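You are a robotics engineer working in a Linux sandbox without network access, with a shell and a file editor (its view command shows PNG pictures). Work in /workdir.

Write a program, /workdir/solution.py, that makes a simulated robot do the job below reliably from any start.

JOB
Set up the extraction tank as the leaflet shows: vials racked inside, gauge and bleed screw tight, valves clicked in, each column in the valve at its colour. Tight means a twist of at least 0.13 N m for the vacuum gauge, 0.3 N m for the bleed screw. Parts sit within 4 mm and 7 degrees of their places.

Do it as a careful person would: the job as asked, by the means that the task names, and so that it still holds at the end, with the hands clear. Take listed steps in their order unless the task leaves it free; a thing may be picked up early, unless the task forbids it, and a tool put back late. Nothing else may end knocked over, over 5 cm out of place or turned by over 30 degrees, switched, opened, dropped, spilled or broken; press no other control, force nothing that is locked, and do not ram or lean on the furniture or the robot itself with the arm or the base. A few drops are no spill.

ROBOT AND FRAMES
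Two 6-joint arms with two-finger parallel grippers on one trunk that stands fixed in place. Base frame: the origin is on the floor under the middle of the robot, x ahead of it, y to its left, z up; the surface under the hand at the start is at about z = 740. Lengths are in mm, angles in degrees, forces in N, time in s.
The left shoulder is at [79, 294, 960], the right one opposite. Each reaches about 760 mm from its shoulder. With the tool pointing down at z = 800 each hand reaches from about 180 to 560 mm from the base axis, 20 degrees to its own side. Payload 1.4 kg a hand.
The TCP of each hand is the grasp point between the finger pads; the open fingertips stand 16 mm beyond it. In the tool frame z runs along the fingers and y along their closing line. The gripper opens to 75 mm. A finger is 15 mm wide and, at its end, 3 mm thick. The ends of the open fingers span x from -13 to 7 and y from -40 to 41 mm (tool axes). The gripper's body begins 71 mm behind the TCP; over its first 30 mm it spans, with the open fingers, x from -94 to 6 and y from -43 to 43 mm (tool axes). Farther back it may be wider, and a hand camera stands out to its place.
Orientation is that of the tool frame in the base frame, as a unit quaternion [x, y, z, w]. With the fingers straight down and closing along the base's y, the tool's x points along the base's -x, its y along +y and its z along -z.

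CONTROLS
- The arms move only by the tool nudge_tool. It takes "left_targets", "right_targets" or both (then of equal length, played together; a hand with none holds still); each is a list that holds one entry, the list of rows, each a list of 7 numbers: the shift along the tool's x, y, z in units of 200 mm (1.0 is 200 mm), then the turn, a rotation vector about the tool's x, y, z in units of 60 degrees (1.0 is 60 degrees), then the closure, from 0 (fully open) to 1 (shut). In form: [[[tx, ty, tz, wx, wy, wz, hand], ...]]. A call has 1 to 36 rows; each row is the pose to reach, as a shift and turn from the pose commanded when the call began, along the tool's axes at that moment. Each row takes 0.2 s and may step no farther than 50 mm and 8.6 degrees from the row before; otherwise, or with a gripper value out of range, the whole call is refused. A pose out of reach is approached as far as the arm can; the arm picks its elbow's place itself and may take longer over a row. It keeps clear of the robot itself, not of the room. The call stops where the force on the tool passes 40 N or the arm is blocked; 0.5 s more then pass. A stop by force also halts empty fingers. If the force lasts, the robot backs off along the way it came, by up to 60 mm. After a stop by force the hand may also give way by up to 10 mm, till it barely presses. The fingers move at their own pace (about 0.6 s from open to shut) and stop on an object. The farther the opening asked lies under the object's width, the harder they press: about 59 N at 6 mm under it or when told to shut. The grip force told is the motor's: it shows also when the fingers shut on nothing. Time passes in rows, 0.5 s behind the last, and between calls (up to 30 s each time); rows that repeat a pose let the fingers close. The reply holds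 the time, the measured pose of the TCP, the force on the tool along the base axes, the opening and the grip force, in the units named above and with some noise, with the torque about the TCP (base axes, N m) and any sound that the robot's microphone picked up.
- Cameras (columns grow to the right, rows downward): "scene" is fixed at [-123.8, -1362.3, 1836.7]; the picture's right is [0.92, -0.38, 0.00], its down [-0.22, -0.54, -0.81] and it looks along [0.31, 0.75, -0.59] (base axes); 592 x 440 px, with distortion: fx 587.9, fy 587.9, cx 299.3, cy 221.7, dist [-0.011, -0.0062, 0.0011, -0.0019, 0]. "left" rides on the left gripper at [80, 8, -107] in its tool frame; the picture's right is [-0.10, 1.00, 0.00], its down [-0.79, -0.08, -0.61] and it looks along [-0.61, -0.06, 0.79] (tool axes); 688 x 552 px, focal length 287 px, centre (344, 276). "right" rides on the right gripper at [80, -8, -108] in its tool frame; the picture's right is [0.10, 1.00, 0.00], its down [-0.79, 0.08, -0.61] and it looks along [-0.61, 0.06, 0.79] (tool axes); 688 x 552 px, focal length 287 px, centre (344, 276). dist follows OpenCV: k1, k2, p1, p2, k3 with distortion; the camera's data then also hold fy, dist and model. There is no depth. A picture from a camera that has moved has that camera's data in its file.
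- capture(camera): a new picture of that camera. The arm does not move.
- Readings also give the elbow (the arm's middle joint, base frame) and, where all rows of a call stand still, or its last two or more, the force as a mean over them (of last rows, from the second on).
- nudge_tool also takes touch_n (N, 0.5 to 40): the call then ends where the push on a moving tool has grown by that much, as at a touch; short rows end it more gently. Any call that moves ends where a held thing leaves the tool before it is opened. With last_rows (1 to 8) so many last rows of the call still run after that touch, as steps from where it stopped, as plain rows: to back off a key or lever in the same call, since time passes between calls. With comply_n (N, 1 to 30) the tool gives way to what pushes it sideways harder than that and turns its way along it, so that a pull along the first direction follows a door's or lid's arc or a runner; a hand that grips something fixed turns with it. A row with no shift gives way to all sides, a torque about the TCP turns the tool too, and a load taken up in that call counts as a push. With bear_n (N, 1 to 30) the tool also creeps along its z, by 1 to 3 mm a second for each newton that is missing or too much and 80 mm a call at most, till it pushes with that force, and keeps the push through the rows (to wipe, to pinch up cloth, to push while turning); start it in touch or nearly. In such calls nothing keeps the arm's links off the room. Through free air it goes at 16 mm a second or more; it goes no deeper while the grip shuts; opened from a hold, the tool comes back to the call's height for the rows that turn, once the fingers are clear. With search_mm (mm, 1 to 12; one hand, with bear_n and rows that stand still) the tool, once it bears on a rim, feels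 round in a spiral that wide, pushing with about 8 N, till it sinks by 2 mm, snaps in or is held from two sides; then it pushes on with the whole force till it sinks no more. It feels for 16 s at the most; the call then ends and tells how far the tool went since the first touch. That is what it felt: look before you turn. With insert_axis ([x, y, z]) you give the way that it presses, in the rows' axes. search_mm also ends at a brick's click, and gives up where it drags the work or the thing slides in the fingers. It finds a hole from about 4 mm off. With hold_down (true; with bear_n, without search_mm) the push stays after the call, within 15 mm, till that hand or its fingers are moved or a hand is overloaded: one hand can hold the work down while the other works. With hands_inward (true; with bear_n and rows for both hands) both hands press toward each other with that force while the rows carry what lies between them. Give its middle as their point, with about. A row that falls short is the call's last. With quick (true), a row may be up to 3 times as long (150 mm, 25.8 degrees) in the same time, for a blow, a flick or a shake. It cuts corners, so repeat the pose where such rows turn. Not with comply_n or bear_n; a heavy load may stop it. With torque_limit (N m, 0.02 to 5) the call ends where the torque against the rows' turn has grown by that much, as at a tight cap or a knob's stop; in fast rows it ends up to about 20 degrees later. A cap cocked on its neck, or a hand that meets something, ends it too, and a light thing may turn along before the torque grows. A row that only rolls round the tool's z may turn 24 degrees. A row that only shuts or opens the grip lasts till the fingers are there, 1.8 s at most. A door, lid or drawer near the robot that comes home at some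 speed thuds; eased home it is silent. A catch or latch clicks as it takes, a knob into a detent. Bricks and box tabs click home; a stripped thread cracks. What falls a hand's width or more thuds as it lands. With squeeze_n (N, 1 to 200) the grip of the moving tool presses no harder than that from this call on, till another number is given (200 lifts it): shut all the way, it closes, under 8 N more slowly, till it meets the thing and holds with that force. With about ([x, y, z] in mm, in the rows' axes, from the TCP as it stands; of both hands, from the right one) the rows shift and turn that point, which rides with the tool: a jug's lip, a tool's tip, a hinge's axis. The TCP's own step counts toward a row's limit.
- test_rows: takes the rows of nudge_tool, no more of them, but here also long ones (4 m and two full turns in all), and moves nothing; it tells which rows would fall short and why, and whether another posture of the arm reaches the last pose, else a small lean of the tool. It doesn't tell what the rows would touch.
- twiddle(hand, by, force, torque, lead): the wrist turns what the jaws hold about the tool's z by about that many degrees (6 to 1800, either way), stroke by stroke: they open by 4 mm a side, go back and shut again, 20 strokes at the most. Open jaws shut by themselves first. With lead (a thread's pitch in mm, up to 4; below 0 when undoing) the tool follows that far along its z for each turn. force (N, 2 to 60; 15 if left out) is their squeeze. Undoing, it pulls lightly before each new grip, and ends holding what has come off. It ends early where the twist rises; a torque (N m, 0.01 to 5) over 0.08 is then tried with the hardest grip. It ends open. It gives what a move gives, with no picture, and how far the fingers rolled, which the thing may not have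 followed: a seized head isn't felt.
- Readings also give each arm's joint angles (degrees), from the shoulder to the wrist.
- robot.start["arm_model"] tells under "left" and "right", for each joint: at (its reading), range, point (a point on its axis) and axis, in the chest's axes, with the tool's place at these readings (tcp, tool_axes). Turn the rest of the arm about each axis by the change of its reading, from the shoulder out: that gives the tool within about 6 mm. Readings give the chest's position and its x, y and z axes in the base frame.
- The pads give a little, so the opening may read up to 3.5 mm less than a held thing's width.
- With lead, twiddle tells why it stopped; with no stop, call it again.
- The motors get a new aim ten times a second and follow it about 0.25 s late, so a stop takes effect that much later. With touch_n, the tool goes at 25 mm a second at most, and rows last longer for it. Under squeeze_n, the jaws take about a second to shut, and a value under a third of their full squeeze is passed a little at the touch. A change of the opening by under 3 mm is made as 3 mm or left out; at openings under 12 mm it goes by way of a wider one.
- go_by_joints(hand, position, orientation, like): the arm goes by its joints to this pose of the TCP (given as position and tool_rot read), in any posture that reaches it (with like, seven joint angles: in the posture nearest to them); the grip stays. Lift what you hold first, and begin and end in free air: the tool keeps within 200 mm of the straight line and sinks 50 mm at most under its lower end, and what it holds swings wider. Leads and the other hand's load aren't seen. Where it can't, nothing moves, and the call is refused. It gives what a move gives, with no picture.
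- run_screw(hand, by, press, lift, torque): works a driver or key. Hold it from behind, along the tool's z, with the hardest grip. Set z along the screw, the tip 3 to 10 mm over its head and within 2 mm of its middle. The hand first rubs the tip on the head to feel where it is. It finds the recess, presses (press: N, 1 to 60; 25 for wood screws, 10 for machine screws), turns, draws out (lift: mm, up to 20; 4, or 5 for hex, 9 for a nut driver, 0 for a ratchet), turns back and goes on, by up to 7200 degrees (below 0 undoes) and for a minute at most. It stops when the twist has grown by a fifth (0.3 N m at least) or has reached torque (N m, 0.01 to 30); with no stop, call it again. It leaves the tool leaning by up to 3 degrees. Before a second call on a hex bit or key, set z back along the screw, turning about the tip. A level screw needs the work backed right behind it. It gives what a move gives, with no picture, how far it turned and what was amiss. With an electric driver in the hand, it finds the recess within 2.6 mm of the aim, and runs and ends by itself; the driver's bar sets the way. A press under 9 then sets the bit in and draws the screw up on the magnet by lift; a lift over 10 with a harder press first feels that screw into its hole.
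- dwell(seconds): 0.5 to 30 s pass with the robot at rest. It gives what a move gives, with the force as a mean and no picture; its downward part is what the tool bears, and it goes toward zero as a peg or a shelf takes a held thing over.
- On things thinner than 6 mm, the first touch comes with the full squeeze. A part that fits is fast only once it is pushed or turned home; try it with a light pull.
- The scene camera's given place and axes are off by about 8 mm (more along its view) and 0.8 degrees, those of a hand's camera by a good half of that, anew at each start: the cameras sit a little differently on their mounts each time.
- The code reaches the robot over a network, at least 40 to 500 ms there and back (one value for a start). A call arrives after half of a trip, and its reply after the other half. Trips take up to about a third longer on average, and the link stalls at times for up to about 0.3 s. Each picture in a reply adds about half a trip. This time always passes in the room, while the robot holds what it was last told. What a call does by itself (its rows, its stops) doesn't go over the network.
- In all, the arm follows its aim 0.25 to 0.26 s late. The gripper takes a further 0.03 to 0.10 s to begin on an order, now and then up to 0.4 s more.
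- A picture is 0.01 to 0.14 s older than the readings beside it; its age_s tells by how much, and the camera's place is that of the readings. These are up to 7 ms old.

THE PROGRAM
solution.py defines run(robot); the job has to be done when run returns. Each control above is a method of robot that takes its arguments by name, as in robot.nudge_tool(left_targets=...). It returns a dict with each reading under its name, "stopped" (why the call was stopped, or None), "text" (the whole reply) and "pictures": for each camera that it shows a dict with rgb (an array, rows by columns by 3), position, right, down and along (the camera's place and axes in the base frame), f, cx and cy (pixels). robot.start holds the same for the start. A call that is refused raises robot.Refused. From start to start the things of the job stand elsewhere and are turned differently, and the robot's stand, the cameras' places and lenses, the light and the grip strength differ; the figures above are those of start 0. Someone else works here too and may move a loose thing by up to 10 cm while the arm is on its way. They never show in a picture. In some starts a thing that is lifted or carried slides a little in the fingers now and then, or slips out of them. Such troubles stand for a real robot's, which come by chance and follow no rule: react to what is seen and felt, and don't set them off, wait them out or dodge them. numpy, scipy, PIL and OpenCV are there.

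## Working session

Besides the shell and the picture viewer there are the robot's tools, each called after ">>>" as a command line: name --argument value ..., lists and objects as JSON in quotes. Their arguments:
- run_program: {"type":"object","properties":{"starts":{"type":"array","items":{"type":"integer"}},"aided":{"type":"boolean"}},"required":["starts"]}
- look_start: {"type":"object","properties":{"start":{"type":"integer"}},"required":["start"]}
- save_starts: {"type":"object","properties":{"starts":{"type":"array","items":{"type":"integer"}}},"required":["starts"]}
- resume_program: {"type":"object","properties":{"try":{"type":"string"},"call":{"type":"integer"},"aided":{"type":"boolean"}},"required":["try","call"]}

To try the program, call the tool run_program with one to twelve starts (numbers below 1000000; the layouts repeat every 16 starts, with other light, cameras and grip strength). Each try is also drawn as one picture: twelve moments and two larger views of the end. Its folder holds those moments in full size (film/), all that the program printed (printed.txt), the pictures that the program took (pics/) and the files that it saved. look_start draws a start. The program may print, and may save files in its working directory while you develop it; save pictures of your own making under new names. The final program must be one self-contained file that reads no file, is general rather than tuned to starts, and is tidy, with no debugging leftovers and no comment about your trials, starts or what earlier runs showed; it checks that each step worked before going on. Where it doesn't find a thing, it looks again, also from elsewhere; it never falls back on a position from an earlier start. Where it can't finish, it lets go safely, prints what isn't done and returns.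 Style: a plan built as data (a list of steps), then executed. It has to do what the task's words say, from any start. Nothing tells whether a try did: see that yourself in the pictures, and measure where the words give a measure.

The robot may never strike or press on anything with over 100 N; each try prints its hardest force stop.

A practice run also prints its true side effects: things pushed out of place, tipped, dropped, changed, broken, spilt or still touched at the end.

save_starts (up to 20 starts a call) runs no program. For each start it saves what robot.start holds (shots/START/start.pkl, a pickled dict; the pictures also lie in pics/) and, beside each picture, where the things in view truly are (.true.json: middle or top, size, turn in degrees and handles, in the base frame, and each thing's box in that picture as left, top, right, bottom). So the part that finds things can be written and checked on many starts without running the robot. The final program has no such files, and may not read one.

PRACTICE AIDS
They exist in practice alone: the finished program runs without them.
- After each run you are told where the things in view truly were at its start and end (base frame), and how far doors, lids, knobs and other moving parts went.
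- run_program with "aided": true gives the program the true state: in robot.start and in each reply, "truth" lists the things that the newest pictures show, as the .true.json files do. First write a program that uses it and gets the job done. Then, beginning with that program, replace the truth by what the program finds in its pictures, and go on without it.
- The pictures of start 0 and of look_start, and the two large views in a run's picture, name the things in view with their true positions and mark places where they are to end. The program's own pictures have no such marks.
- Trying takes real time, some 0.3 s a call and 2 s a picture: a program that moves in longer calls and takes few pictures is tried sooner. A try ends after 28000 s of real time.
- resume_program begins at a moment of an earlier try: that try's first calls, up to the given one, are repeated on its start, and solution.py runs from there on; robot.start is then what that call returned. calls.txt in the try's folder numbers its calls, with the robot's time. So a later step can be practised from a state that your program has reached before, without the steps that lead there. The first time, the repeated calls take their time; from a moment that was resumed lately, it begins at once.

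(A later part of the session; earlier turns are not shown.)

>>> run_program --starts '[148,152,156,157,96,105,122,100,104,108,109,117]'

```text
start 148: the program ran to its end; ended at 2128 s after 927 calls; force stops 1, the hardest at 40 N; side effects: none; picture: runs/025_start148/film.png
truly, at the start (base frame, mm): vacuum tank middle [501.0, -217.0, 788.0], turned -92.0 degrees; vial rack middle [269.0, -230.0, 775.0], turned -79.0 degrees; tank lid middle [392.0, -220.0, 758.0], turned -90.0 degrees; collection vial middle [269.0, -412.0, 778.0], turned -90.0 degrees; extraction column middle [444.0, 127.0, 775.0], turned 11.0 degrees; collection vial middle [317.0, -412.0, 778.0], turned -90.0 degrees; extraction column middle [242.0, 107.0, 775.0], turned 107.0 degrees; collection vial middle [365.0, -412.0, 778.0], turned -90.0 degrees; extraction column middle [537.0, 115.0, 775.0], turned 146.0 degrees; collection vial middle [413.0, -412.0, 778.0], turned -90.0 degrees; extraction column middle [373.0, 126.0, 775.0], turned 168.0 degrees; collection vial middle [461.0, -412.0, 778.0], turned -90.0 degrees; extraction column middle [365.0, 42.0, 781.0], turned -90.0 degrees; vacuum gauge middle [422.0, -575.0, 756.0], turned -5.0 degrees; bleed screw middle [520.0, -521.0, 753.0], turned 134.0 degrees; flow valve middle [220.0, -25.0, 747.0], turned 43.0 degrees
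truly, at the end (base frame, mm): vacuum tank middle [413.0, -222.0, 788.0], turned -89.0 degrees; vial rack middle [414.0, -221.0, 791.0], turned -90.0 degrees; tank lid middle [414.0, -223.0, 848.0], turned -89.0 degrees; collection vial middle [413.0, -153.0, 793.0], turned -90.0 degrees; extraction column middle [415.0, -154.0, 903.0], turned -129.0 degrees; collection vial middle [414.0, -289.0, 793.0], turned -76.0 degrees; extraction column middle [414.0, -189.0, 903.0], turned -120.0 degrees; collection vial middle [414.0, -255.0, 793.0], turned -76.0 degrees; extraction column middle [414.0, -223.0, 903.0], turned 74.0 degrees; collection vial middle [414.0, -221.0, 793.0], turned -75.0 degrees; extraction column middle [414.0, -256.0, 903.0], turned 34.0 degrees; collection vial middle [414.0, -187.0, 793.0], turned -61.0 degrees; extraction column middle [415.0, -291.0, 904.0], turned 43.0 degrees; vacuum gauge middle [413.0, -111.0, 873.0], turned 117.0 degrees; bleed screw middle [415.0, -335.0, 870.0], turned 166.0 degrees; flow valve middle [414.0, -223.0, 862.0], turned -165.0 degrees
Trying again, since the fingers don't get round the valve.
clock 2128 pics 196 cpu 275

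start 152: the program ran to its end; ended at 1822 s after 895 calls; force stops 0; side effects: none; picture: runs/025_start152/film.png
truly, at the start (base frame, mm): vacuum tank middle [543.0, -76.0, 788.0], turned -84.0 degrees; vial rack middle [256.0, -77.0, 775.0], turned -95.0 degrees; tank lid middle [390.0, -93.0, 758.0], turned -89.0 degrees; collection vial middle [269.0, -262.0, 778.0], turned -90.0 degrees; extraction column middle [456.0, 273.0, 775.0], turned -76.0 degrees; collection vial middle [317.0, -262.0, 778.0], turned -90.0 degrees; extraction column middle [280.0, 250.0, 775.0], turned 8.0 degrees; collection vial middle [365.0, -262.0, 778.0], turned -90.0 degrees; extraction column middle [461.0, 192.0, 781.0], turned -90.0 degrees; collection vial middle [413.0, -262.0, 778.0], turned -90.0 degrees; extraction column middle [384.0, 252.0, 775.0], turned -6.0 degrees; collection vial middle [461.0, -262.0, 778.0], turned -90.0 degrees; extraction column middle [365.0, 192.0, 781.0], turned -90.0 degrees; vacuum gauge middle [410.0, -377.0, 756.0], turned -54.0 degrees; bleed screw middle [390.0, -317.0, 753.0], turned 6.0 degrees; flow valve middle [269.0, 120.0, 762.0], turned -90.0 degrees
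truly, at the end (base frame, mm): vacuum tank middle [401.0, -84.0, 788.0], turned -90.0 degrees; vial rack middle [403.0, -83.0, 791.0], turned -90.0 degrees; tank lid middle [401.0, -84.0, 848.0], turned -90.0 degrees; extraction column middle [400.0, -16.0, 903.0], turned 74.0 degrees; extraction column middle [402.0, -50.0, 903.0], turned -84.0 degrees; extraction column middle [401.0, -84.0, 904.0], turned -120.0 degrees; extraction column middle [401.0, -118.0, 903.0], turned -50.0 degrees; collection vial middle [402.0, -152.0, 793.0], turned -90.0 degrees; extraction column middle [401.0, -152.0, 903.0], turned -119.0 degrees; vacuum gauge middle [401.0, 28.0, 873.0], turned 25.0 degrees; bleed screw middle [401.0, -196.0, 870.0], turned 25.0 degrees; flow valve middle [401.0, -16.0, 862.0], turned 144.0 degrees; flow valve middle [401.0, -84.0, 863.0], turned 165.0 degrees; flow valve middle [401.0, -50.0, 862.0], turned -90.0 degrees; flow valve middle [401.0, -118.0, 862.0], turned 120.0 degrees; flow valve middle [401.0, -152.0, 862.0], turned -165.0 degrees
clock 1822 pics 186 cpu 188

start 156: the program ran to its end; ended at 2042 s after 910 calls; force stops 0; side effects: none; picture: runs/025_start156/film.png
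truly, at the start (base frame, mm): vacuum tank middle [578.0, -113.0, 788.0], turned -101.0 degrees; vial rack middle [309.0, -111.0, 775.0], turned -91.0 degrees; tank lid middle [434.0, -148.0, 758.0], turned -86.0 degrees; collection vial middle [324.0, -333.0, 778.0], turned -90.0 degrees; extraction column middle [488.0, 127.0, 781.0], turned -93.0 degrees; collection vial middle [372.0, -333.0, 778.0], turned -90.0 degrees; extraction column middle [400.0, 210.0, 775.0], turned 13.0 degrees; collection vial middle [420.0, -333.0, 778.0], turned -90.0 degrees; extraction column middle [614.0, 68.0, 775.0], turned -155.0 degrees; collection vial middle [468.0, -333.0, 778.0], turned -90.0 degrees; extraction column middle [392.0, 132.0, 781.0], turned -93.0 degrees; collection vial middle [516.0, -333.0, 778.0], turned -90.0 degrees; extraction column middle [495.0, 222.0, 775.0], turned 36.0 degrees; vacuum gauge middle [372.0, -463.0, 756.0], turned 173.0 degrees; bleed screw middle [472.0, -398.0, 753.0], turned -170.0 degrees; flow valve middle [321.0, 43.0, 747.0], turned 73.0 degrees
truly, at the end (base frame, mm): vacuum tank middle [412.0, -138.0, 788.0], turned -90.0 degrees; vial rack middle [413.0, -136.0, 791.0], turned -90.0 degrees; tank lid middle [412.0, -137.0, 848.0], turned -90.0 degrees; extraction column middle [412.0, -70.0, 903.0], turned -122.0 degrees; extraction column middle [412.0, -103.0, 903.0], turned -32.0 degrees; collection vial middle [413.0, -136.0, 793.0], turned -75.0 degrees; extraction column middle [412.0, -137.0, 903.0], turned 159.0 degrees; collection vial middle [413.0, -170.0, 793.0], turned -75.0 degrees; extraction column middle [412.0, -171.0, 903.0], turned -154.0 degrees; collection vial middle [413.0, -204.0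, 793.0], turned -90.0 degrees; extraction column middle [412.0, -205.0, 903.0], turned -97.0 degrees; vacuum gauge middle [411.0, -25.0, 873.0], turned -48.0 degrees; bleed screw middle [413.0, -249.0, 870.0], turned -139.0 degrees; flow valve middle [412.0, -103.0, 862.0], turned -104.0 degrees; flow valve middle [412.0, -171.0, 862.0], turned -165.0 degrees; flow valve middle [412.0, -69.0, 862.0], turned -119.0 degrees
Trying again, since the fingers don't get round the valve.
clock 2042 pics 174 cpu 206

start 157: the program ran to its end; ended at 1603 s after 771 calls; force stops 0; side effects: none; picture: runs/025_start157/film.png
truly, at the start (base frame, mm): vacuum tank middle [482.0, -157.0, 788.0], turned -94.0 degrees; vial rack middle [221.0, -184.0, 775.0], turned -84.0 degrees; tank lid middle [322.0, -158.0, 758.0], turned -90.0 degrees; collection vial middle [256.0, -363.0, 778.0], turned -89.0 degrees; extraction column middle [363.0, 92.0, 781.0], turned -90.0 degrees; collection vial middle [304.0, -362.0, 778.0], turned -89.0 degrees; extraction column middle [196.0, 138.0, 775.0], turned -106.0 degrees; collection vial middle [352.0, -361.0, 778.0], turned -89.0 degrees; extraction column middle [477.0, 99.0, 775.0], turned 122.0 degrees; collection vial middle [400.0, -360.0, 778.0], turned -89.0 degrees; extraction column middle [297.0, 157.0, 775.0], turned -11.0 degrees; collection vial middle [448.0, -359.0, 778.0], turned -89.0 degrees; extraction column middle [426.0, 178.0, 775.0], turned -169.0 degrees; vacuum gauge middle [282.0, -487.0, 756.0], turned 175.0 degrees; bleed screw middle [493.0, -453.0, 753.0], turned -94.0 degrees; flow valve middle [231.0, 51.0, 747.0], turned -173.0 degrees
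truly, at the end (base frame, mm): vacuum tank middle [405.0, -155.0, 788.0], turned -90.0 degrees; vial rack middle [405.0, -155.0, 791.0], turned -90.0 degrees; tank lid middle [406.0, -154.0, 848.0], turned -90.0 degrees; collection vial middle [405.0, -87.0, 793.0], turned 46.0 degrees; extraction column middle [406.0, -86.0, 903.0], turned -99.0 degrees; collection vial middle [405.0, -121.0, 793.0], turned -16.0 degrees; extraction column middle [406.0, -119.0, 903.0], turned 45.0 degrees; collection vial middle [405.0, -155.0, 793.0], turned -61.0 degrees; extraction column middle [407.0, -154.0, 903.0], turned 47.0 degrees; collection vial middle [406.0, -189.0, 793.0], turned -59.0 degrees; extraction column middle [406.0, -188.0, 903.0], turned 4.0 degrees; collection vial middle [406.0, -222.0, 793.0], turned -85.0 degrees; extraction column middle [406.0, -221.0, 903.0], turned 131.0 degrees; vacuum gauge middle [406.0, -42.0, 873.0], turned -63.0 degrees; bleed screw middle [406.0, -266.0, 870.0], turned -77.0 degrees; flow valve middle [406.0, -188.0, 862.0], turned -165.0 degrees
clock 1602 pics 150 cpu 161

start 96: the program ran to its end; ended at 2154 s after 901 calls; force stops 1, the hardest at 40 N; side effects: none; picture: runs/025_start96/film.png
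truly, at the start (base frame, mm): vacuum tank middle [592.0, -125.0, 788.0], turned -94.0 degrees; vial rack middle [350.0, -142.0, 775.0], turned -93.0 degrees; tank lid middle [470.0, -125.0, 758.0], turned -93.0 degrees; collection vial middle [338.0, -340.0, 778.0], turned -90.0 degrees; extraction column middle [411.0, 189.0, 775.0], turned -176.0 degrees; collection vial middle [386.0, -340.0, 778.0], turned -90.0 degrees; extraction column middle [299.0, 201.0, 775.0], turned 143.0 degrees; collection vial middle [434.0, -340.0, 778.0], turned -90.0 degrees; extraction column middle [609.0, 93.0, 775.0], turned -32.0 degrees; collection vial middle [482.0, -339.0, 778.0], turned -90.0 degrees; extraction column middle [407.0, 228.0, 775.0], turned 77.0 degrees; collection vial middle [530.0, -339.0, 778.0], turned -90.0 degrees; extraction column middle [392.0, 139.0, 781.0], turned -89.0 degrees; vacuum gauge middle [487.0, -488.0, 756.0], turned -168.0 degrees; bleed screw middle [508.0, -401.0, 753.0], turned 106.0 degrees; flow valve middle [279.0, -4.0, 747.0], turned 172.0 degrees
truly, at the end (base frame, mm): vacuum tank middle [418.0, -124.0, 788.0], turned -90.0 degrees; vial rack middle [417.0, -122.0, 791.0], turned -90.0 degrees; tank lid middle [418.0, -124.0, 848.0], turned -90.0 degrees; collection vial middle [417.0, -190.0, 793.0], turned 0.0 degrees; extraction column middle [419.0, -57.0, 903.0], turned 156.0 degrees; collection vial middle [417.0, -156.0, 793.0], turned -75.0 degrees; extraction column middle [419.0, -90.0, 904.0], turned 83.0 degrees; extraction column middle [418.0, -124.0, 903.0], turned -60.0 degrees; extraction column middle [418.0, -157.0, 904.0], turned -58.0 degrees; extraction column middle [419.0, -191.0, 903.0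], turned -120.0 degrees; vacuum gauge middle [417.0, -12.0, 873.0], turned -27.0 degrees; bleed screw middle [419.0, -236.0, 870.0], turned 89.0 degrees; flow valve middle [419.0, -158.0, 863.0], turned -165.0 degrees; flow valve middle [418.0, -56.0, 862.0], turned -138.0 degrees; flow valve middle [419.0, -192.0, 862.0], turned 164.0 degrees; flow valve middle [418.0, -90.0, 863.0], turned -102.0 degrees
clock 2154 pics 176 cpu 194

start 105: the program ran to its end; ended at 1731 s after 861 calls; force stops 2, the hardest at 40 N; side effects: none; picture: runs/025_start105/film.png
truly, at the start (base frame, mm): vacuum tank middle [601.0, -31.0, 788.0], turned 87.0 degrees; vial rack middle [315.0, -55.0, 775.0], turned -96.0 degrees; tank lid middle [443.0, -41.0, 758.0], turned -85.0 degrees; collection vial middle [325.0, -222.0, 778.0], turned -91.0 degrees; extraction column middle [596.0, 247.0, 775.0], turned 106.0 degrees; collection vial middle [373.0, -223.0, 778.0], turned -91.0 degrees; extraction column middle [284.0, 337.0, 775.0], turned 13.0 degrees; collection vial middle [421.0, -224.0, 778.0], turned -91.0 degrees; extraction column middle [558.0, 303.0, 775.0], turned -159.0 degrees; collection vial middle [469.0, -225.0, 778.0], turned -91.0 degrees; extraction column middle [357.0, 298.0, 775.0], turned -167.0 degrees; collection vial middle [517.0, -226.0, 778.0], turned -91.0 degrees; extraction column middle [415.0, 242.0, 781.0], turned -90.0 degrees; vacuum gauge middle [433.0, -341.0, 756.0], turned 176.0 degrees; bleed screw middle [552.0, -344.0, 753.0], turned 66.0 degrees; flow valve middle [277.0, 165.0, 747.0], turned -99.0 degrees
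truly, at the end (base frame, mm): vacuum tank middle [410.0, -51.0, 788.0], turned 90.0 degrees; vial rack middle [410.0, -49.0, 791.0], turned -91.0 degrees; tank lid middle [411.0, -50.0, 848.0], turned -90.0 degrees; extraction column middle [411.0, 18.0, 903.0], turned 75.0 degrees; extraction column middle [411.0, -16.0, 903.0], turned 163.0 degrees; extraction column middle [412.0, -51.0, 903.0], turned 157.0 degrees; extraction column middle [411.0, -85.0, 903.0], turned 148.0 degrees; extraction column middle [411.0, -119.0, 903.0], turned -120.0 degrees; vacuum gauge middle [411.0, 62.0, 873.0], turned 61.0 degrees; bleed screw middle [411.0, -162.0, 870.0], turned -173.0 degrees; flow valve middle [411.0, 18.0, 862.0], turned 178.0 degrees; flow valve middle [411.0, -16.0, 862.0], turned -135.0 degrees; flow valve middle [411.0, -50.0, 862.0], turned 179.0 degrees; flow valve middle [411.0, -84.0, 862.0], turned -179.0 degrees; flow valve middle [411.0, -118.0, 862.0], turned -163.0 degrees; filter funnel middle [346.0, 378.0, 772.0], turned -90.0 degrees
clock 1731 pics 173 cpu 195

start 122: the program ran to its end; ended at 2737 s after 1114 calls; force stops 1, the hardest at 40 N; side effects: none; picture: runs/025_start122/film.png
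truly, at the start (base frame, mm): vacuum tank middle [608.0, -79.0, 788.0], turned -91.0 degrees; vial rack middle [313.0, -115.0, 775.0], turned -89.0 degrees; tank lid middle [482.0, -98.0, 758.0], turned -93.0 degrees; collection vial middle [449.0, -367.0, 778.0], turned -80.0 degrees; extraction column middle [519.0, 229.0, 781.0], turned -84.0 degrees; collection vial middle [496.0, -358.0, 778.0], turned -80.0 degrees; extraction column middle [371.0, 273.0, 748.0], turned -168.0 degrees; collection vial middle [543.0, -349.0, 778.0], turned -80.0 degrees; extraction column middle [634.0, 204.0, 775.0], turned 139.0 degrees; collection vial middle [591.0, -341.0, 778.0], turned -80.0 degrees; extraction column middle [320.0, 75.0, 775.0], turned 64.0 degrees; collection vial middle [638.0, -332.0, 778.0], turned -80.0 degrees; extraction column middle [467.0, 285.0, 748.0], turned 4.0 degrees; vacuum gauge middle [321.0, -337.0, 756.0], turned -78.0 degrees; bleed screw middle [507.0, -446.0, 753.0], turned 167.0 degrees; flow valve middle [306.0, 218.0, 747.0], turned 152.0 degrees
truly, at the end (base frame, mm): vacuum tank middle [403.0, -91.0, 788.0], turned -89.0 degrees; vial rack middle [401.0, -89.0, 791.0], turned -89.0 degrees; tank lid middle [403.0, -91.0, 848.0], turned -89.0 degrees; extraction column middle [403.0, -24.0, 903.0], turned -127.0 degrees; extraction column middle [403.0, -57.0, 903.0], turned 46.0 degrees; extraction column middle [404.0, -92.0, 903.0], turned 94.0 degrees; collection vial middle [402.0, -123.0, 793.0], turned -50.0 degrees; extraction column middle [404.0, -125.0, 903.0], turned 50.0 degrees; collection vial middle [402.0, -157.0, 793.0], turned -80.0 degrees; extraction column middle [404.0, -159.0, 903.0], turned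 136.0 degrees; vacuum gauge middle [402.0, 21.0, 873.0], turned -2.0 degrees; bleed screw middle [405.0, -203.0, 870.0], turned -163.0 degrees; flow valve middle [403.0, -57.0, 862.0], turned 166.0 degrees; flow valve middle [403.0, -23.0, 862.0], turned 15.0 degrees; flow valve middle [404.0, -91.0, 862.0], turned -150.0 degrees; flow valve middle [404.0, -125.0, 862.0], turned -165.0 degrees
Trying again, since the valve has slipped out.
Trying again, since the valve doesn't go into the lid.
clock 2737 pics 237 cpu 309

start 100: the program ran to its end; ended at 1730 s after 843 calls; force stops 1, the hardest at 40 N; side effects: none; picture: runs/025_start100/film.png
truly, at the start (base frame, mm): vacuum tank middle [501.0, -217.0, 788.0], turned -92.0 degrees; vial rack middle [269.0, -230.0, 775.0], turned -79.0 degrees; tank lid middle [392.0, -220.0, 758.0], turned -90.0 degrees; collection vial middle [269.0, -412.0, 778.0], turned -90.0 degrees; extraction column middle [444.0, 127.0, 775.0], turned 11.0 degrees; collection vial middle [317.0, -412.0, 778.0], turned -90.0 degrees; extraction column middle [242.0, 107.0, 775.0], turned 107.0 degrees; collection vial middle [365.0, -412.0, 778.0], turned -90.0 degrees; extraction column middle [537.0, 115.0, 775.0], turned 146.0 degrees; collection vial middle [413.0, -412.0, 778.0], turned -90.0 degrees; extraction column middle [373.0, 126.0, 775.0], turned 168.0 degrees; collection vial middle [461.0, -412.0, 778.0], turned -90.0 degrees; extraction column middle [365.0, 42.0, 781.0], turned -90.0 degrees; vacuum gauge middle [422.0, -575.0, 756.0], turned -5.0 degrees; bleed screw middle [520.0, -520.0, 753.0], turned 134.0 degrees; flow valve middle [220.0, -25.0, 747.0], turned 43.0 degrees
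truly, at the end (base frame, mm): vacuum tank middle [407.0, -210.0, 788.0], turned -90.0 degrees; vial rack middle [409.0, -209.0, 791.0], turned -90.0 degrees; tank lid middle [408.0, -209.0, 848.0], turned -90.0 degrees; collection vial middle [409.0, -276.0, 793.0], turned -45.0 degrees; extraction column middle [407.0, -141.0, 903.0], turned -139.0 degrees; collection vial middle [409.0, -242.0, 793.0], turned -77.0 degrees; extraction column middle [408.0, -176.0, 904.0], turned -131.0 degrees; collection vial middle [409.0, -209.0, 793.0], turned -59.0 degrees; extraction column middle [408.0, -209.0, 903.0], turned 71.0 degrees; collection vial middle [408.0, -175.0, 793.0], turned -61.0 degrees; extraction column middle [408.0, -242.0, 903.0], turned 18.0 degrees; collection vial middle [408.0, -141.0, 793.0], turned -2.0 degrees; extraction column middle [408.0, -277.0, 903.0], turned 44.0 degrees; vacuum gauge middle [408.0, -97.0, 873.0], turned 121.0 degrees; bleed screw middle [409.0, -321.0, 870.0], turned 167.0 degrees; flow valve middle [408.0, -209.0, 862.0], turned -163.0 degrees
clock 1730 pics 160 cpu 188

start 104: the program ran to its end; ended at 1815 s after 827 calls; force stops 0; side effects: none; picture: runs/025_start104/film.png
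truly, at the start (base frame, mm): vacuum tank middle [543.0, -76.0, 788.0], turned -84.0 degrees; vial rack middle [256.0, -77.0, 775.0], turned -95.0 degrees; tank lid middle [390.0, -93.0, 758.0], turned -89.0 degrees; collection vial middle [269.0, -262.0, 778.0], turned -90.0 degrees; extraction column middle [456.0, 273.0, 775.0], turned -76.0 degrees; collection vial middle [317.0, -262.0, 778.0], turned -90.0 degrees; extraction column middle [280.0, 250.0, 775.0], turned 8.0 degrees; collection vial middle [365.0, -262.0, 778.0], turned -90.0 degrees; extraction column middle [461.0, 192.0, 781.0], turned -90.0 degrees; collection vial middle [413.0, -262.0, 778.0], turned -90.0 degrees; extraction column middle [384.0, 252.0, 775.0], turned -6.0 degrees; collection vial middle [461.0, -262.0, 778.0], turned -90.0 degrees; extraction column middle [365.0, 192.0, 781.0], turned -90.0 degrees; vacuum gauge middle [410.0, -377.0, 756.0], turned -54.0 degrees; bleed screw middle [390.0, -317.0, 753.0], turned 6.0 degrees; flow valve middle [269.0, 120.0, 762.0], turned -90.0 degrees
truly, at the end (base frame, mm): vacuum tank middle [406.0, -80.0, 788.0], turned -90.0 degrees; vial rack middle [407.0, -78.0, 791.0], turned -90.0 degrees; tank lid middle [407.0, -81.0, 848.0], turned -90.0 degrees; extraction column middle [406.0, -14.0, 903.0], turned 88.0 degrees; extraction column middle [406.0, -47.0, 903.0], turned -40.0 degrees; extraction column middle [407.0, -81.0, 903.0], turned -119.0 degrees; extraction column middle [407.0, -114.0, 903.0], turned -48.0 degrees; collection vial middle [407.0, -146.0, 793.0], turned -90.0 degrees; extraction column middle [407.0, -149.0, 903.0], turned -135.0 degrees; vacuum gauge middle [406.0, 31.0, 873.0], turned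 83.0 degrees; bleed screw middle [407.0, -193.0, 870.0], turned 22.0 degrees; flow valve middle [406.0, -13.0, 862.0], turned 155.0 degrees; flow valve middle [407.0, -81.0, 862.0], turned 165.0 degrees; flow valve middle [406.0, -47.0, 862.0], turned -74.0 degrees; flow valve middle [407.0, -115.0, 862.0], turned 165.0 degrees; flow valve middle [407.0, -149.0, 862.0], turned -164.0 degrees
clock 1815 pics 162 cpu 190

start 108: the program ran to its end; ended at 1860 s after 930 calls; force stops 0; side effects: none; picture: runs/025_start108/film.png
truly, at the start (base frame, mm): vacuum tank middle [578.0, -113.0, 788.0], turned -101.0 degrees; vial rack middle [309.0, -111.0, 775.0], turned -91.0 degrees; tank lid middle [434.0, -148.0, 758.0], turned -86.0 degrees; collection vial middle [324.0, -333.0, 778.0], turned -90.0 degrees; extraction column middle [488.0, 127.0, 781.0], turned -93.0 degrees; collection vial middle [372.0, -333.0, 778.0], turned -90.0 degrees; extraction column middle [400.0, 210.0, 775.0], turned 13.0 degrees; collection vial middle [420.0, -333.0, 778.0], turned -90.0 degrees; extraction column middle [614.0, 68.0, 775.0], turned -155.0 degrees; collection vial middle [468.0, -333.0, 778.0], turned -90.0 degrees; extraction column middle [392.0, 132.0, 781.0], turned -93.0 degrees; collection vial middle [516.0, -333.0, 778.0], turned -90.0 degrees; extraction column middle [495.0, 222.0, 775.0], turned 36.0 degrees; vacuum gauge middle [372.0, -463.0, 756.0], turned 173.0 degrees; bleed screw middle [472.0, -398.0, 753.0], turned -170.0 degrees; flow valve middle [321.0, 43.0, 747.0], turned 73.0 degrees
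truly, at the end (base frame, mm): vacuum tank middle [413.0, -139.0, 788.0], turned -90.0 degrees; vial rack middle [415.0, -137.0, 791.0], turned -90.0 degrees; tank lid middle [414.0, -138.0, 848.0], turned -90.0 degrees; extraction column middle [415.0, -70.0, 903.0], turned -123.0 degrees; extraction column middle [414.0, -104.0, 903.0], turned -33.0 degrees; collection vial middle [415.0, -137.0, 793.0], turned -75.0 degrees; extraction column middle [415.0, -139.0, 903.0], turned 159.0 degrees; collection vial middle [415.0, -171.0, 793.0], turned -75.0 degrees; extraction column middle [414.0, -172.0, 904.0], turned -153.0 degrees; collection vial middle [415.0, -205.0, 793.0], turned -90.0 degrees; extraction column middle [413.0, -206.0, 903.0], turned -96.0 degrees; vacuum gauge middle [414.0, -26.0, 873.0], turned -52.0 degrees; bleed screw middle [414.0, -250.0, 870.0], turned -154.0 degrees; flow valve middle [414.0, -104.0, 862.0], turned -147.0 degrees; flow valve middle [414.0, -138.0, 862.0], turned -151.0 degrees; flow valve middle [414.0, -70.0, 862.0], turned -28.0 degrees
Trying again, since the left hand can't reach that far.
clock 1860 pics 184 cpu 202

start 109: the program ran to its end; ended at 2242 s after 850 calls; force stops 0; side effects: none; picture: runs/025_start109/film.png
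truly, at the start (base frame, mm): vacuum tank middle [482.0, -157.0, 788.0], turned -94.0 degrees; vial rack middle [221.0, -184.0, 775.0], turned -84.0 degrees; tank lid middle [322.0, -158.0, 758.0], turned -90.0 degrees; collection vial middle [256.0, -363.0, 778.0], turned -89.0 degrees; extraction column middle [363.0, 92.0, 781.0], turned -90.0 degrees; collection vial middle [304.0, -362.0, 778.0], turned -89.0 degrees; extraction column middle [196.0, 138.0, 775.0], turned -106.0 degrees; collection vial middle [352.0, -361.0, 778.0], turned -89.0 degrees; extraction column middle [477.0, 99.0, 775.0], turned 122.0 degrees; collection vial middle [400.0, -360.0, 778.0], turned -89.0 degrees; extraction column middle [297.0, 157.0, 775.0], turned -11.0 degrees; collection vial middle [448.0, -359.0, 778.0], turned -89.0 degrees; extraction column middle [426.0, 178.0, 775.0], turned -169.0 degrees; vacuum gauge middle [282.0, -487.0, 756.0], turned 175.0 degrees; bleed screw middle [493.0, -453.0, 753.0], turned -94.0 degrees; flow valve middle [231.0, 51.0, 747.0], turned -173.0 degrees
truly, at the end (base frame, mm): vacuum tank middle [408.0, -156.0, 788.0], turned -90.0 degrees; vial rack middle [408.0, -157.0, 791.0], turned -90.0 degrees; tank lid middle [408.0, -155.0, 848.0], turned -90.0 degrees; collection vial middle [408.0, -225.0, 793.0], turned 15.0 degrees; extraction column middle [363.0, 92.0, 781.0], turned -90.0 degrees; collection vial middle [408.0, -191.0, 793.0], turned -74.0 degrees; extraction column middle [196.0, 138.0, 775.0], turned -106.0 degrees; collection vial middle [408.0, -157.0, 793.0], turned -75.0 degrees; extraction column middle [477.0, 99.0, 775.0], turned 122.0 degrees; collection vial middle [407.0, -123.0, 793.0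], turned -75.0 degrees; extraction column middle [297.0, 157.0, 775.0], turned -11.0 degrees; extraction column middle [426.0, 178.0, 775.0], turned -169.0 degrees; vacuum gauge middle [408.0, -43.0, 873.0], turned -64.0 degrees; bleed screw middle [409.0, -267.0, 870.0], turned -78.0 degrees; flow valve middle [231.0, 51.0, 747.0], turned -173.0 degrees; flow valve middle [408.0, -87.0, 862.0], turned 153.0 degrees
Trying again, since the hand is held up over the valve.
Trying again, since the fingers don't get round the valve.
Trying again, since the hand is held up over the valve.
Trying again, since the hand is held up over the valve.
Trying again, since the hand is held up over the valve.
Trying again, since the hand is held up over the valve.
.take(self.robot.nudge_tool(**targets, **options))
                      ~~~~~~~~~~~~~~~~~~~~~^^^^^^^^^^^^^^^^^^^^^^
  File "solution.py", line 2996, in call
    if s.clock>min(LIMIT,T0[0]+STEP_LIMIT): raise Overtime()
                                            ^^^^^^^^^^^^^^^^
<run_path>.Overtime

clock 2242 pics 198 cpu 408

start 117: the program ran to its end; ended at 1994 s after 925 calls; force stops 1, the hardest at 40 N; side effects: none; picture: runs/025_start117/film.png
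truly, at the start (base frame, mm): vacuum tank middle [655.0, -172.0, 788.0], turned -91.0 degrees; vial rack middle [358.0, -193.0, 775.0], turned -87.0 degrees; tank lid middle [487.0, -180.0, 758.0], turned -94.0 degrees; collection vial middle [344.0, -358.0, 778.0], turned -101.0 degrees; extraction column middle [493.0, 150.0, 775.0], turned 148.0 degrees; collection vial middle [391.0, -368.0, 778.0], turned -101.0 degrees; extraction column middle [379.0, 85.0, 781.0], turned -91.0 degrees; collection vial middle [438.0, -377.0, 778.0], turned -101.0 degrees; extraction column middle [553.0, 132.0, 775.0], turned 76.0 degrees; collection vial middle [486.0, -386.0, 778.0], turned -101.0 degrees; extraction column middle [423.0, 164.0, 775.0], turned 9.0 degrees; collection vial middle [533.0, -395.0, 778.0], turned -101.0 degrees; extraction column middle [475.0, 82.0, 781.0], turned -91.0 degrees; vacuum gauge middle [467.0, -568.0, 756.0], turned -80.0 degrees; bleed screw middle [607.0, -506.0, 753.0], turned -117.0 degrees; flow valve middle [324.0, 54.0, 747.0], turned 7.0 degrees
truly, at the end (base frame, mm): vacuum tank middle [430.0, -193.0, 788.0], turned -90.0 degrees; vial rack middle [431.0, -192.0, 791.0], turned -90.0 degrees; tank lid middle [430.0, -192.0, 848.0], turned -90.0 degrees; collection vial middle [432.0, -260.0, 793.0], turned -87.0 degrees; extraction column middle [430.0, -124.0, 904.0], turned -62.0 degrees; collection vial middle [432.0, -226.0, 793.0], turned -70.0 degrees; extraction column middle [430.0, -158.0, 904.0], turned 74.0 degrees; collection vial middle [431.0, -192.0, 793.0], turned -71.0 degrees; extraction column middle [430.0, -191.0, 903.0], turned 46.0 degrees; collection vial middle [431.0, -158.0, 793.0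], turned -74.0 degrees; extraction column middle [430.0, -226.0, 903.0], turned -112.0 degrees; collection vial middle [431.0, -124.0, 793.0], turned -12.0 degrees; extraction column middle [432.0, -260.0, 903.0], turned -137.0 degrees; vacuum gauge middle [430.0, -80.0, 873.0], turned 35.0 degrees; bleed screw middle [431.0, -304.0, 870.0], turned -102.0 degrees; flow valve middle [430.0, -124.0, 863.0], turned -74.0 degrees
Trying again, since the left hand can't reach that far.
clock 1994 pics 187 cpu 220
```

```bash
cd /workdir; grep -n "STEP" runs/025_start109/log.txt | tail -5; awk '$1>=690' runs/025_start109/log.txt | cut -c1-250 | grep -v "lower\|push" | head -120
```

```text
245: 543  1293 STEP valve 3 clicked in
266: 569  1350 STEP valve 4 clicked in
302: 625  1491 STEP valve 5 clicked in
425:    if s.clock>min(LIMIT,T0[0]+STEP_LIMIT): raise Overtime()
432:    if s.clock>min(LIMIT,T0[0]+STEP_LIMIT): raise Overtime()
 695  1736   found valve [ 624.8 -352.6  747.1]
 695  1736   RELOCATED valve [ 606.9 -319.6  743.7] -> [ 624.8 -352.6  747.1] axis [ 0.2 -1.   0. ]  None
 695  1736   MOVED valve
 695  1736  NOT PUT valve [ 208.4 -114.2  -99.7] lean 88.8
 695  1736  plan valve [ 624.8 -352.6  747.1] axis [ 0.2 -1.   0. ] right a-90 w14 [ 4.5  0.  23.5] cost 18.5 STOP [ 539.5 -198.5  747.2] None  4.0s
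 697  1745   look r val0.29
 697  1745   relocate valve
 704  1761   stays valve [ 624.7 -352.6  747.1] -> [ 624.6 -352.5  747.5] axis [ 0.2 -1.   0. ]  None
 711  1774 PRINT Trying again, since the hand is held up over the valve.
 711  1774  plan valve [ 624.6 -352.5  747.5] axis [ 0.2 -1.   0. ] right a105 w14 [-4.9  0.  26.3] cost 20.3 STOP [ 539.5 -198.5  747.2] None  4.4s
 714  1788   look r val0.40
 714  1788   relocate valve
 720  1799   stays valve [ 624.6 -352.5  747.5] -> [ 624.3 -352.1  748.1] axis [ 0.2 -1.   0. ]  None
 733  1824 PRINT Trying again, since the fingers don't get round the valve.
 733  1824  plan valve [ 624.3 -352.1  748.1] axis [ 0.2 -1.   0. ] right a90 w32 [-4.9 -0.5 16.1] cost 21.0 STOP [ 539.5 -198.5  747.2] None  5.1s
 735  1834   look r val0.35
 735  1834   relocate valve
 741  1846   stays valve [ 624.3 -352.1  748.1] -> [ 624.1 -351.6  748.3] axis [ 0.2 -1.   0. ]  None
 746  1856 PRINT Trying again, since the hand is held up over the valve.
 746  1856  plan valve [ 624.1 -351.6  748.3] axis [ 0.2 -1.   0. ] right a-105 w14 [ 3.8  0.  22.4] cost 23.4 STOP [ 287.5 -174.5  747.2] None  4.7s
 748  1865   look r val0.42
 748  1865   relocate valve
 755  1882   stays valve [ 624.  -351.6  748.3] -> [ 624.3 -351.3  747.8] axis [ 0.2 -1.  -0. ]  None
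 760  1892 PRINT Trying again, since the hand is held up over the valve.
 760  1892  plan valve [ 624.3 -351.3  747.8] axis [ 0.2 -1.  -0. ] right a120 w14 [-4.9  0.  25. ] cost 27.8 STOP [ 539.5 -198.5  747.2] None  5.1s
 763  1907   look r val0.28
 763  1907   relocate valve
 769  1917   stays valve [ 624.3 -351.3  747.8] -> [ 624.1 -351.   748.5] axis [ 0.2 -1.  -0. ]  None
 774  1930 PRINT Trying again, since the hand is held up over the valve.
 774  1930  plan valve [ 624.1 -351.   748.5] axis [ 0.2 -1.  -0. ] right a90 w32 [-4.9 -0.5 16.1] cost 28.1 STOP [ 539.5 -198.5  747.2] None  4.6s
 776  1940   look r val0.38
 776  1940   relocate valve
 782  1953   stays valve [ 624.1 -351.   748.5] -> [ 624.1 -350.9  748.8] axis [ 0.2 -1.  -0. ]  None
 787  1962 PRINT Trying again, since the hand is held up over the valve.
 787  1962  plan valve [ 624.1 -350.9  748.8] axis [ 0.2 -1.  -0. ] right a-90 w14 [ 4.5  0.  23.5] cost 28.4 STOP [ 539.5 -198.5  747.2] None  4.9s
 789  1972   look r val0.33
 789  1972   relocate valve
 796  1989   not shown valve [ 623.8 -351.   748.1] [0.6, 0.4, 0.34]
 796  1989   not shown valve [ 623.8 -351.   748.1] [0.6, 0.4, 0.34]
 802  2014   not shown valve [ 620.6 -224.1  745.7] [0.45, 0.46, 0.51]
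 809  2037   not shown valve [ 620.3 -224.3  745.6] [0.45, 0.46, 0.51]
 809  2037   not shown valve [ 617.3 -188.8  746.8] [0.61, 0.43, 0.58]
 809  2037   PHANTOM valve [ 617.3 -188.8  746.8]
 809  2037   COMB valve
 826  2105   not shown valve [ 621.9 -179.5  748.2] [0.22, 0.35, 0.42]
 833  2128   not shown valve [ 621.9 -179.5  748.2] [0.22, 0.35, 0.42, 0.26]
 833  2128   not shown valve [ 607.4 -205.1  743.4] [0.51, 0.57, 0.54]
 833  2128   PHANTOM valve [ 607.4 -205.1  743.4]
 849  2222   found valve [232.5  50.5 745.4]
 849  2222   RELOCATED valve [ 624.1 -350.9  748.8] -> [232.5  50.5 745.4] axis [1.  0.1 0. ]  None
 849  2222   MOVED valve
 849  2222  NOT PUT valve [-322.9  246.9   -1.9] lean 97.1
 849  2222  plan valve [232.5  50.5 745.4] axis [1.  0.1 0. ] right a82 w14 [-4.2  0.  28.1] cost 17.3 STOP [ 287.5 -174.5  747.2] None  12.6s
 850  2242 Traceback (most recent call last):
  File "solution.py", line 3093, in execute
    if not perform(job,*step):
           ~~~~~~~^^^^^^^^^^^
  File "solution.py", line 2970, in perform
    action(job, *arguments)
    ~~~~~~^^^^^^^^^^^^^^^^^
  File "solution.py", line 2918, in click_valve
    self.bring_one("valve", self.port(k))
    ~~~~~~~~~~~~~~^^^^^^^^^^^^^^^^^^^^^^^
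  File "solution.py", line 2899, in bring_one
    self.hands.bring(last, seat)
    ~~~~~~~~~~~~~~~~^^^^^^^^^^^^
  File "solution.py", line 2589, in bring
    self.move(thing, seat)
    ~~~~~~~~~^^^^^^^^^^^^^
  File "solution.py", line 2573, in move
    return (self.click if clicking else self.transfer)(hand, thing, grip, seat)
           ~~~~~~~~~~~~~~~~~~~~~~~~~~~~~~~~~~~~~~~~~~~^^^^^^^^^^^^^^^^^^^^^^^^^
  File "solution.py", line 3035, in g
    r=f(self,*a,**k)
  File "solution.py", line 2503, in transfer
    stance = self.grasp(hand, thing, grip)
  File "solution.py", line 3035, in g
    r=f(self,*a,**k)
  File "solution.py", line 3035, in g
    r=f(self,*a,**k)
  File "solution.py", line 2322, in grasp
    stance = self.straddle(hand, thing, grip)
  File "solution.py", line 3035, in g
    r=f(self,*a,**k)
  File "solution.py", line 2280, in straddle
    self.hover(hand, stance.frame, over + 16, stance.opening)
    ~~~~~~~~~~^^^^^^^^^^^^^^^^^^^^^^^^^^^^^^^^^^^^^^^^^^^^^^^
  File "solution.py", line 2249, in hover
    return self.arms.travel(hand, q, opening)
           ~~~~~~~~~~~~~~~~^^^^^^^^^^^^^^^^^^
  File "solution.py", line 1495, in travel
    done = self.follow(hand, list(np.array([np.interp(along, np.arange(len(course)), joint) for joint in course.T]).T))
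  File "solution.py", line 1472, in follow
    done = self.body.follow({hand.name: path}, wrenches and {hand.name: wrenches}, **options)
  File "solution.py", line 332, in follow
    done = self.send(aims, **options)
  File "solution.py", line 311, in send
    reply = self.take(self.robot.nudge_tool(**targets, **options))
                      ~~~~~~~~~~~~~~~~~~~~~^^^^^^^^^^^^^^^^^^^^^^
  File "solution.py", line 2996, in call
    if s.clock>min(LIMIT,T0[0]+STEP_LIMIT): raise Overtime()
                                            ^^^^^^^^^^^^^^^^
<run_path>.Overtime
 850  2242 PRINT .take(self.robot.nudge_tool(**targets, **options))
                      ~~~~~~~~~~~~~~~~~~~~~^^^^^^^^^^^^^^^^^^^^^^
  File "solution.py", line 2996, in call
    if s.clock>min(LIMIT,T0[0]+STEP_LIMIT): raise Overtime()
                                            ^^^^^^^^^^^^^^^^
<run_path>.Overtime
```

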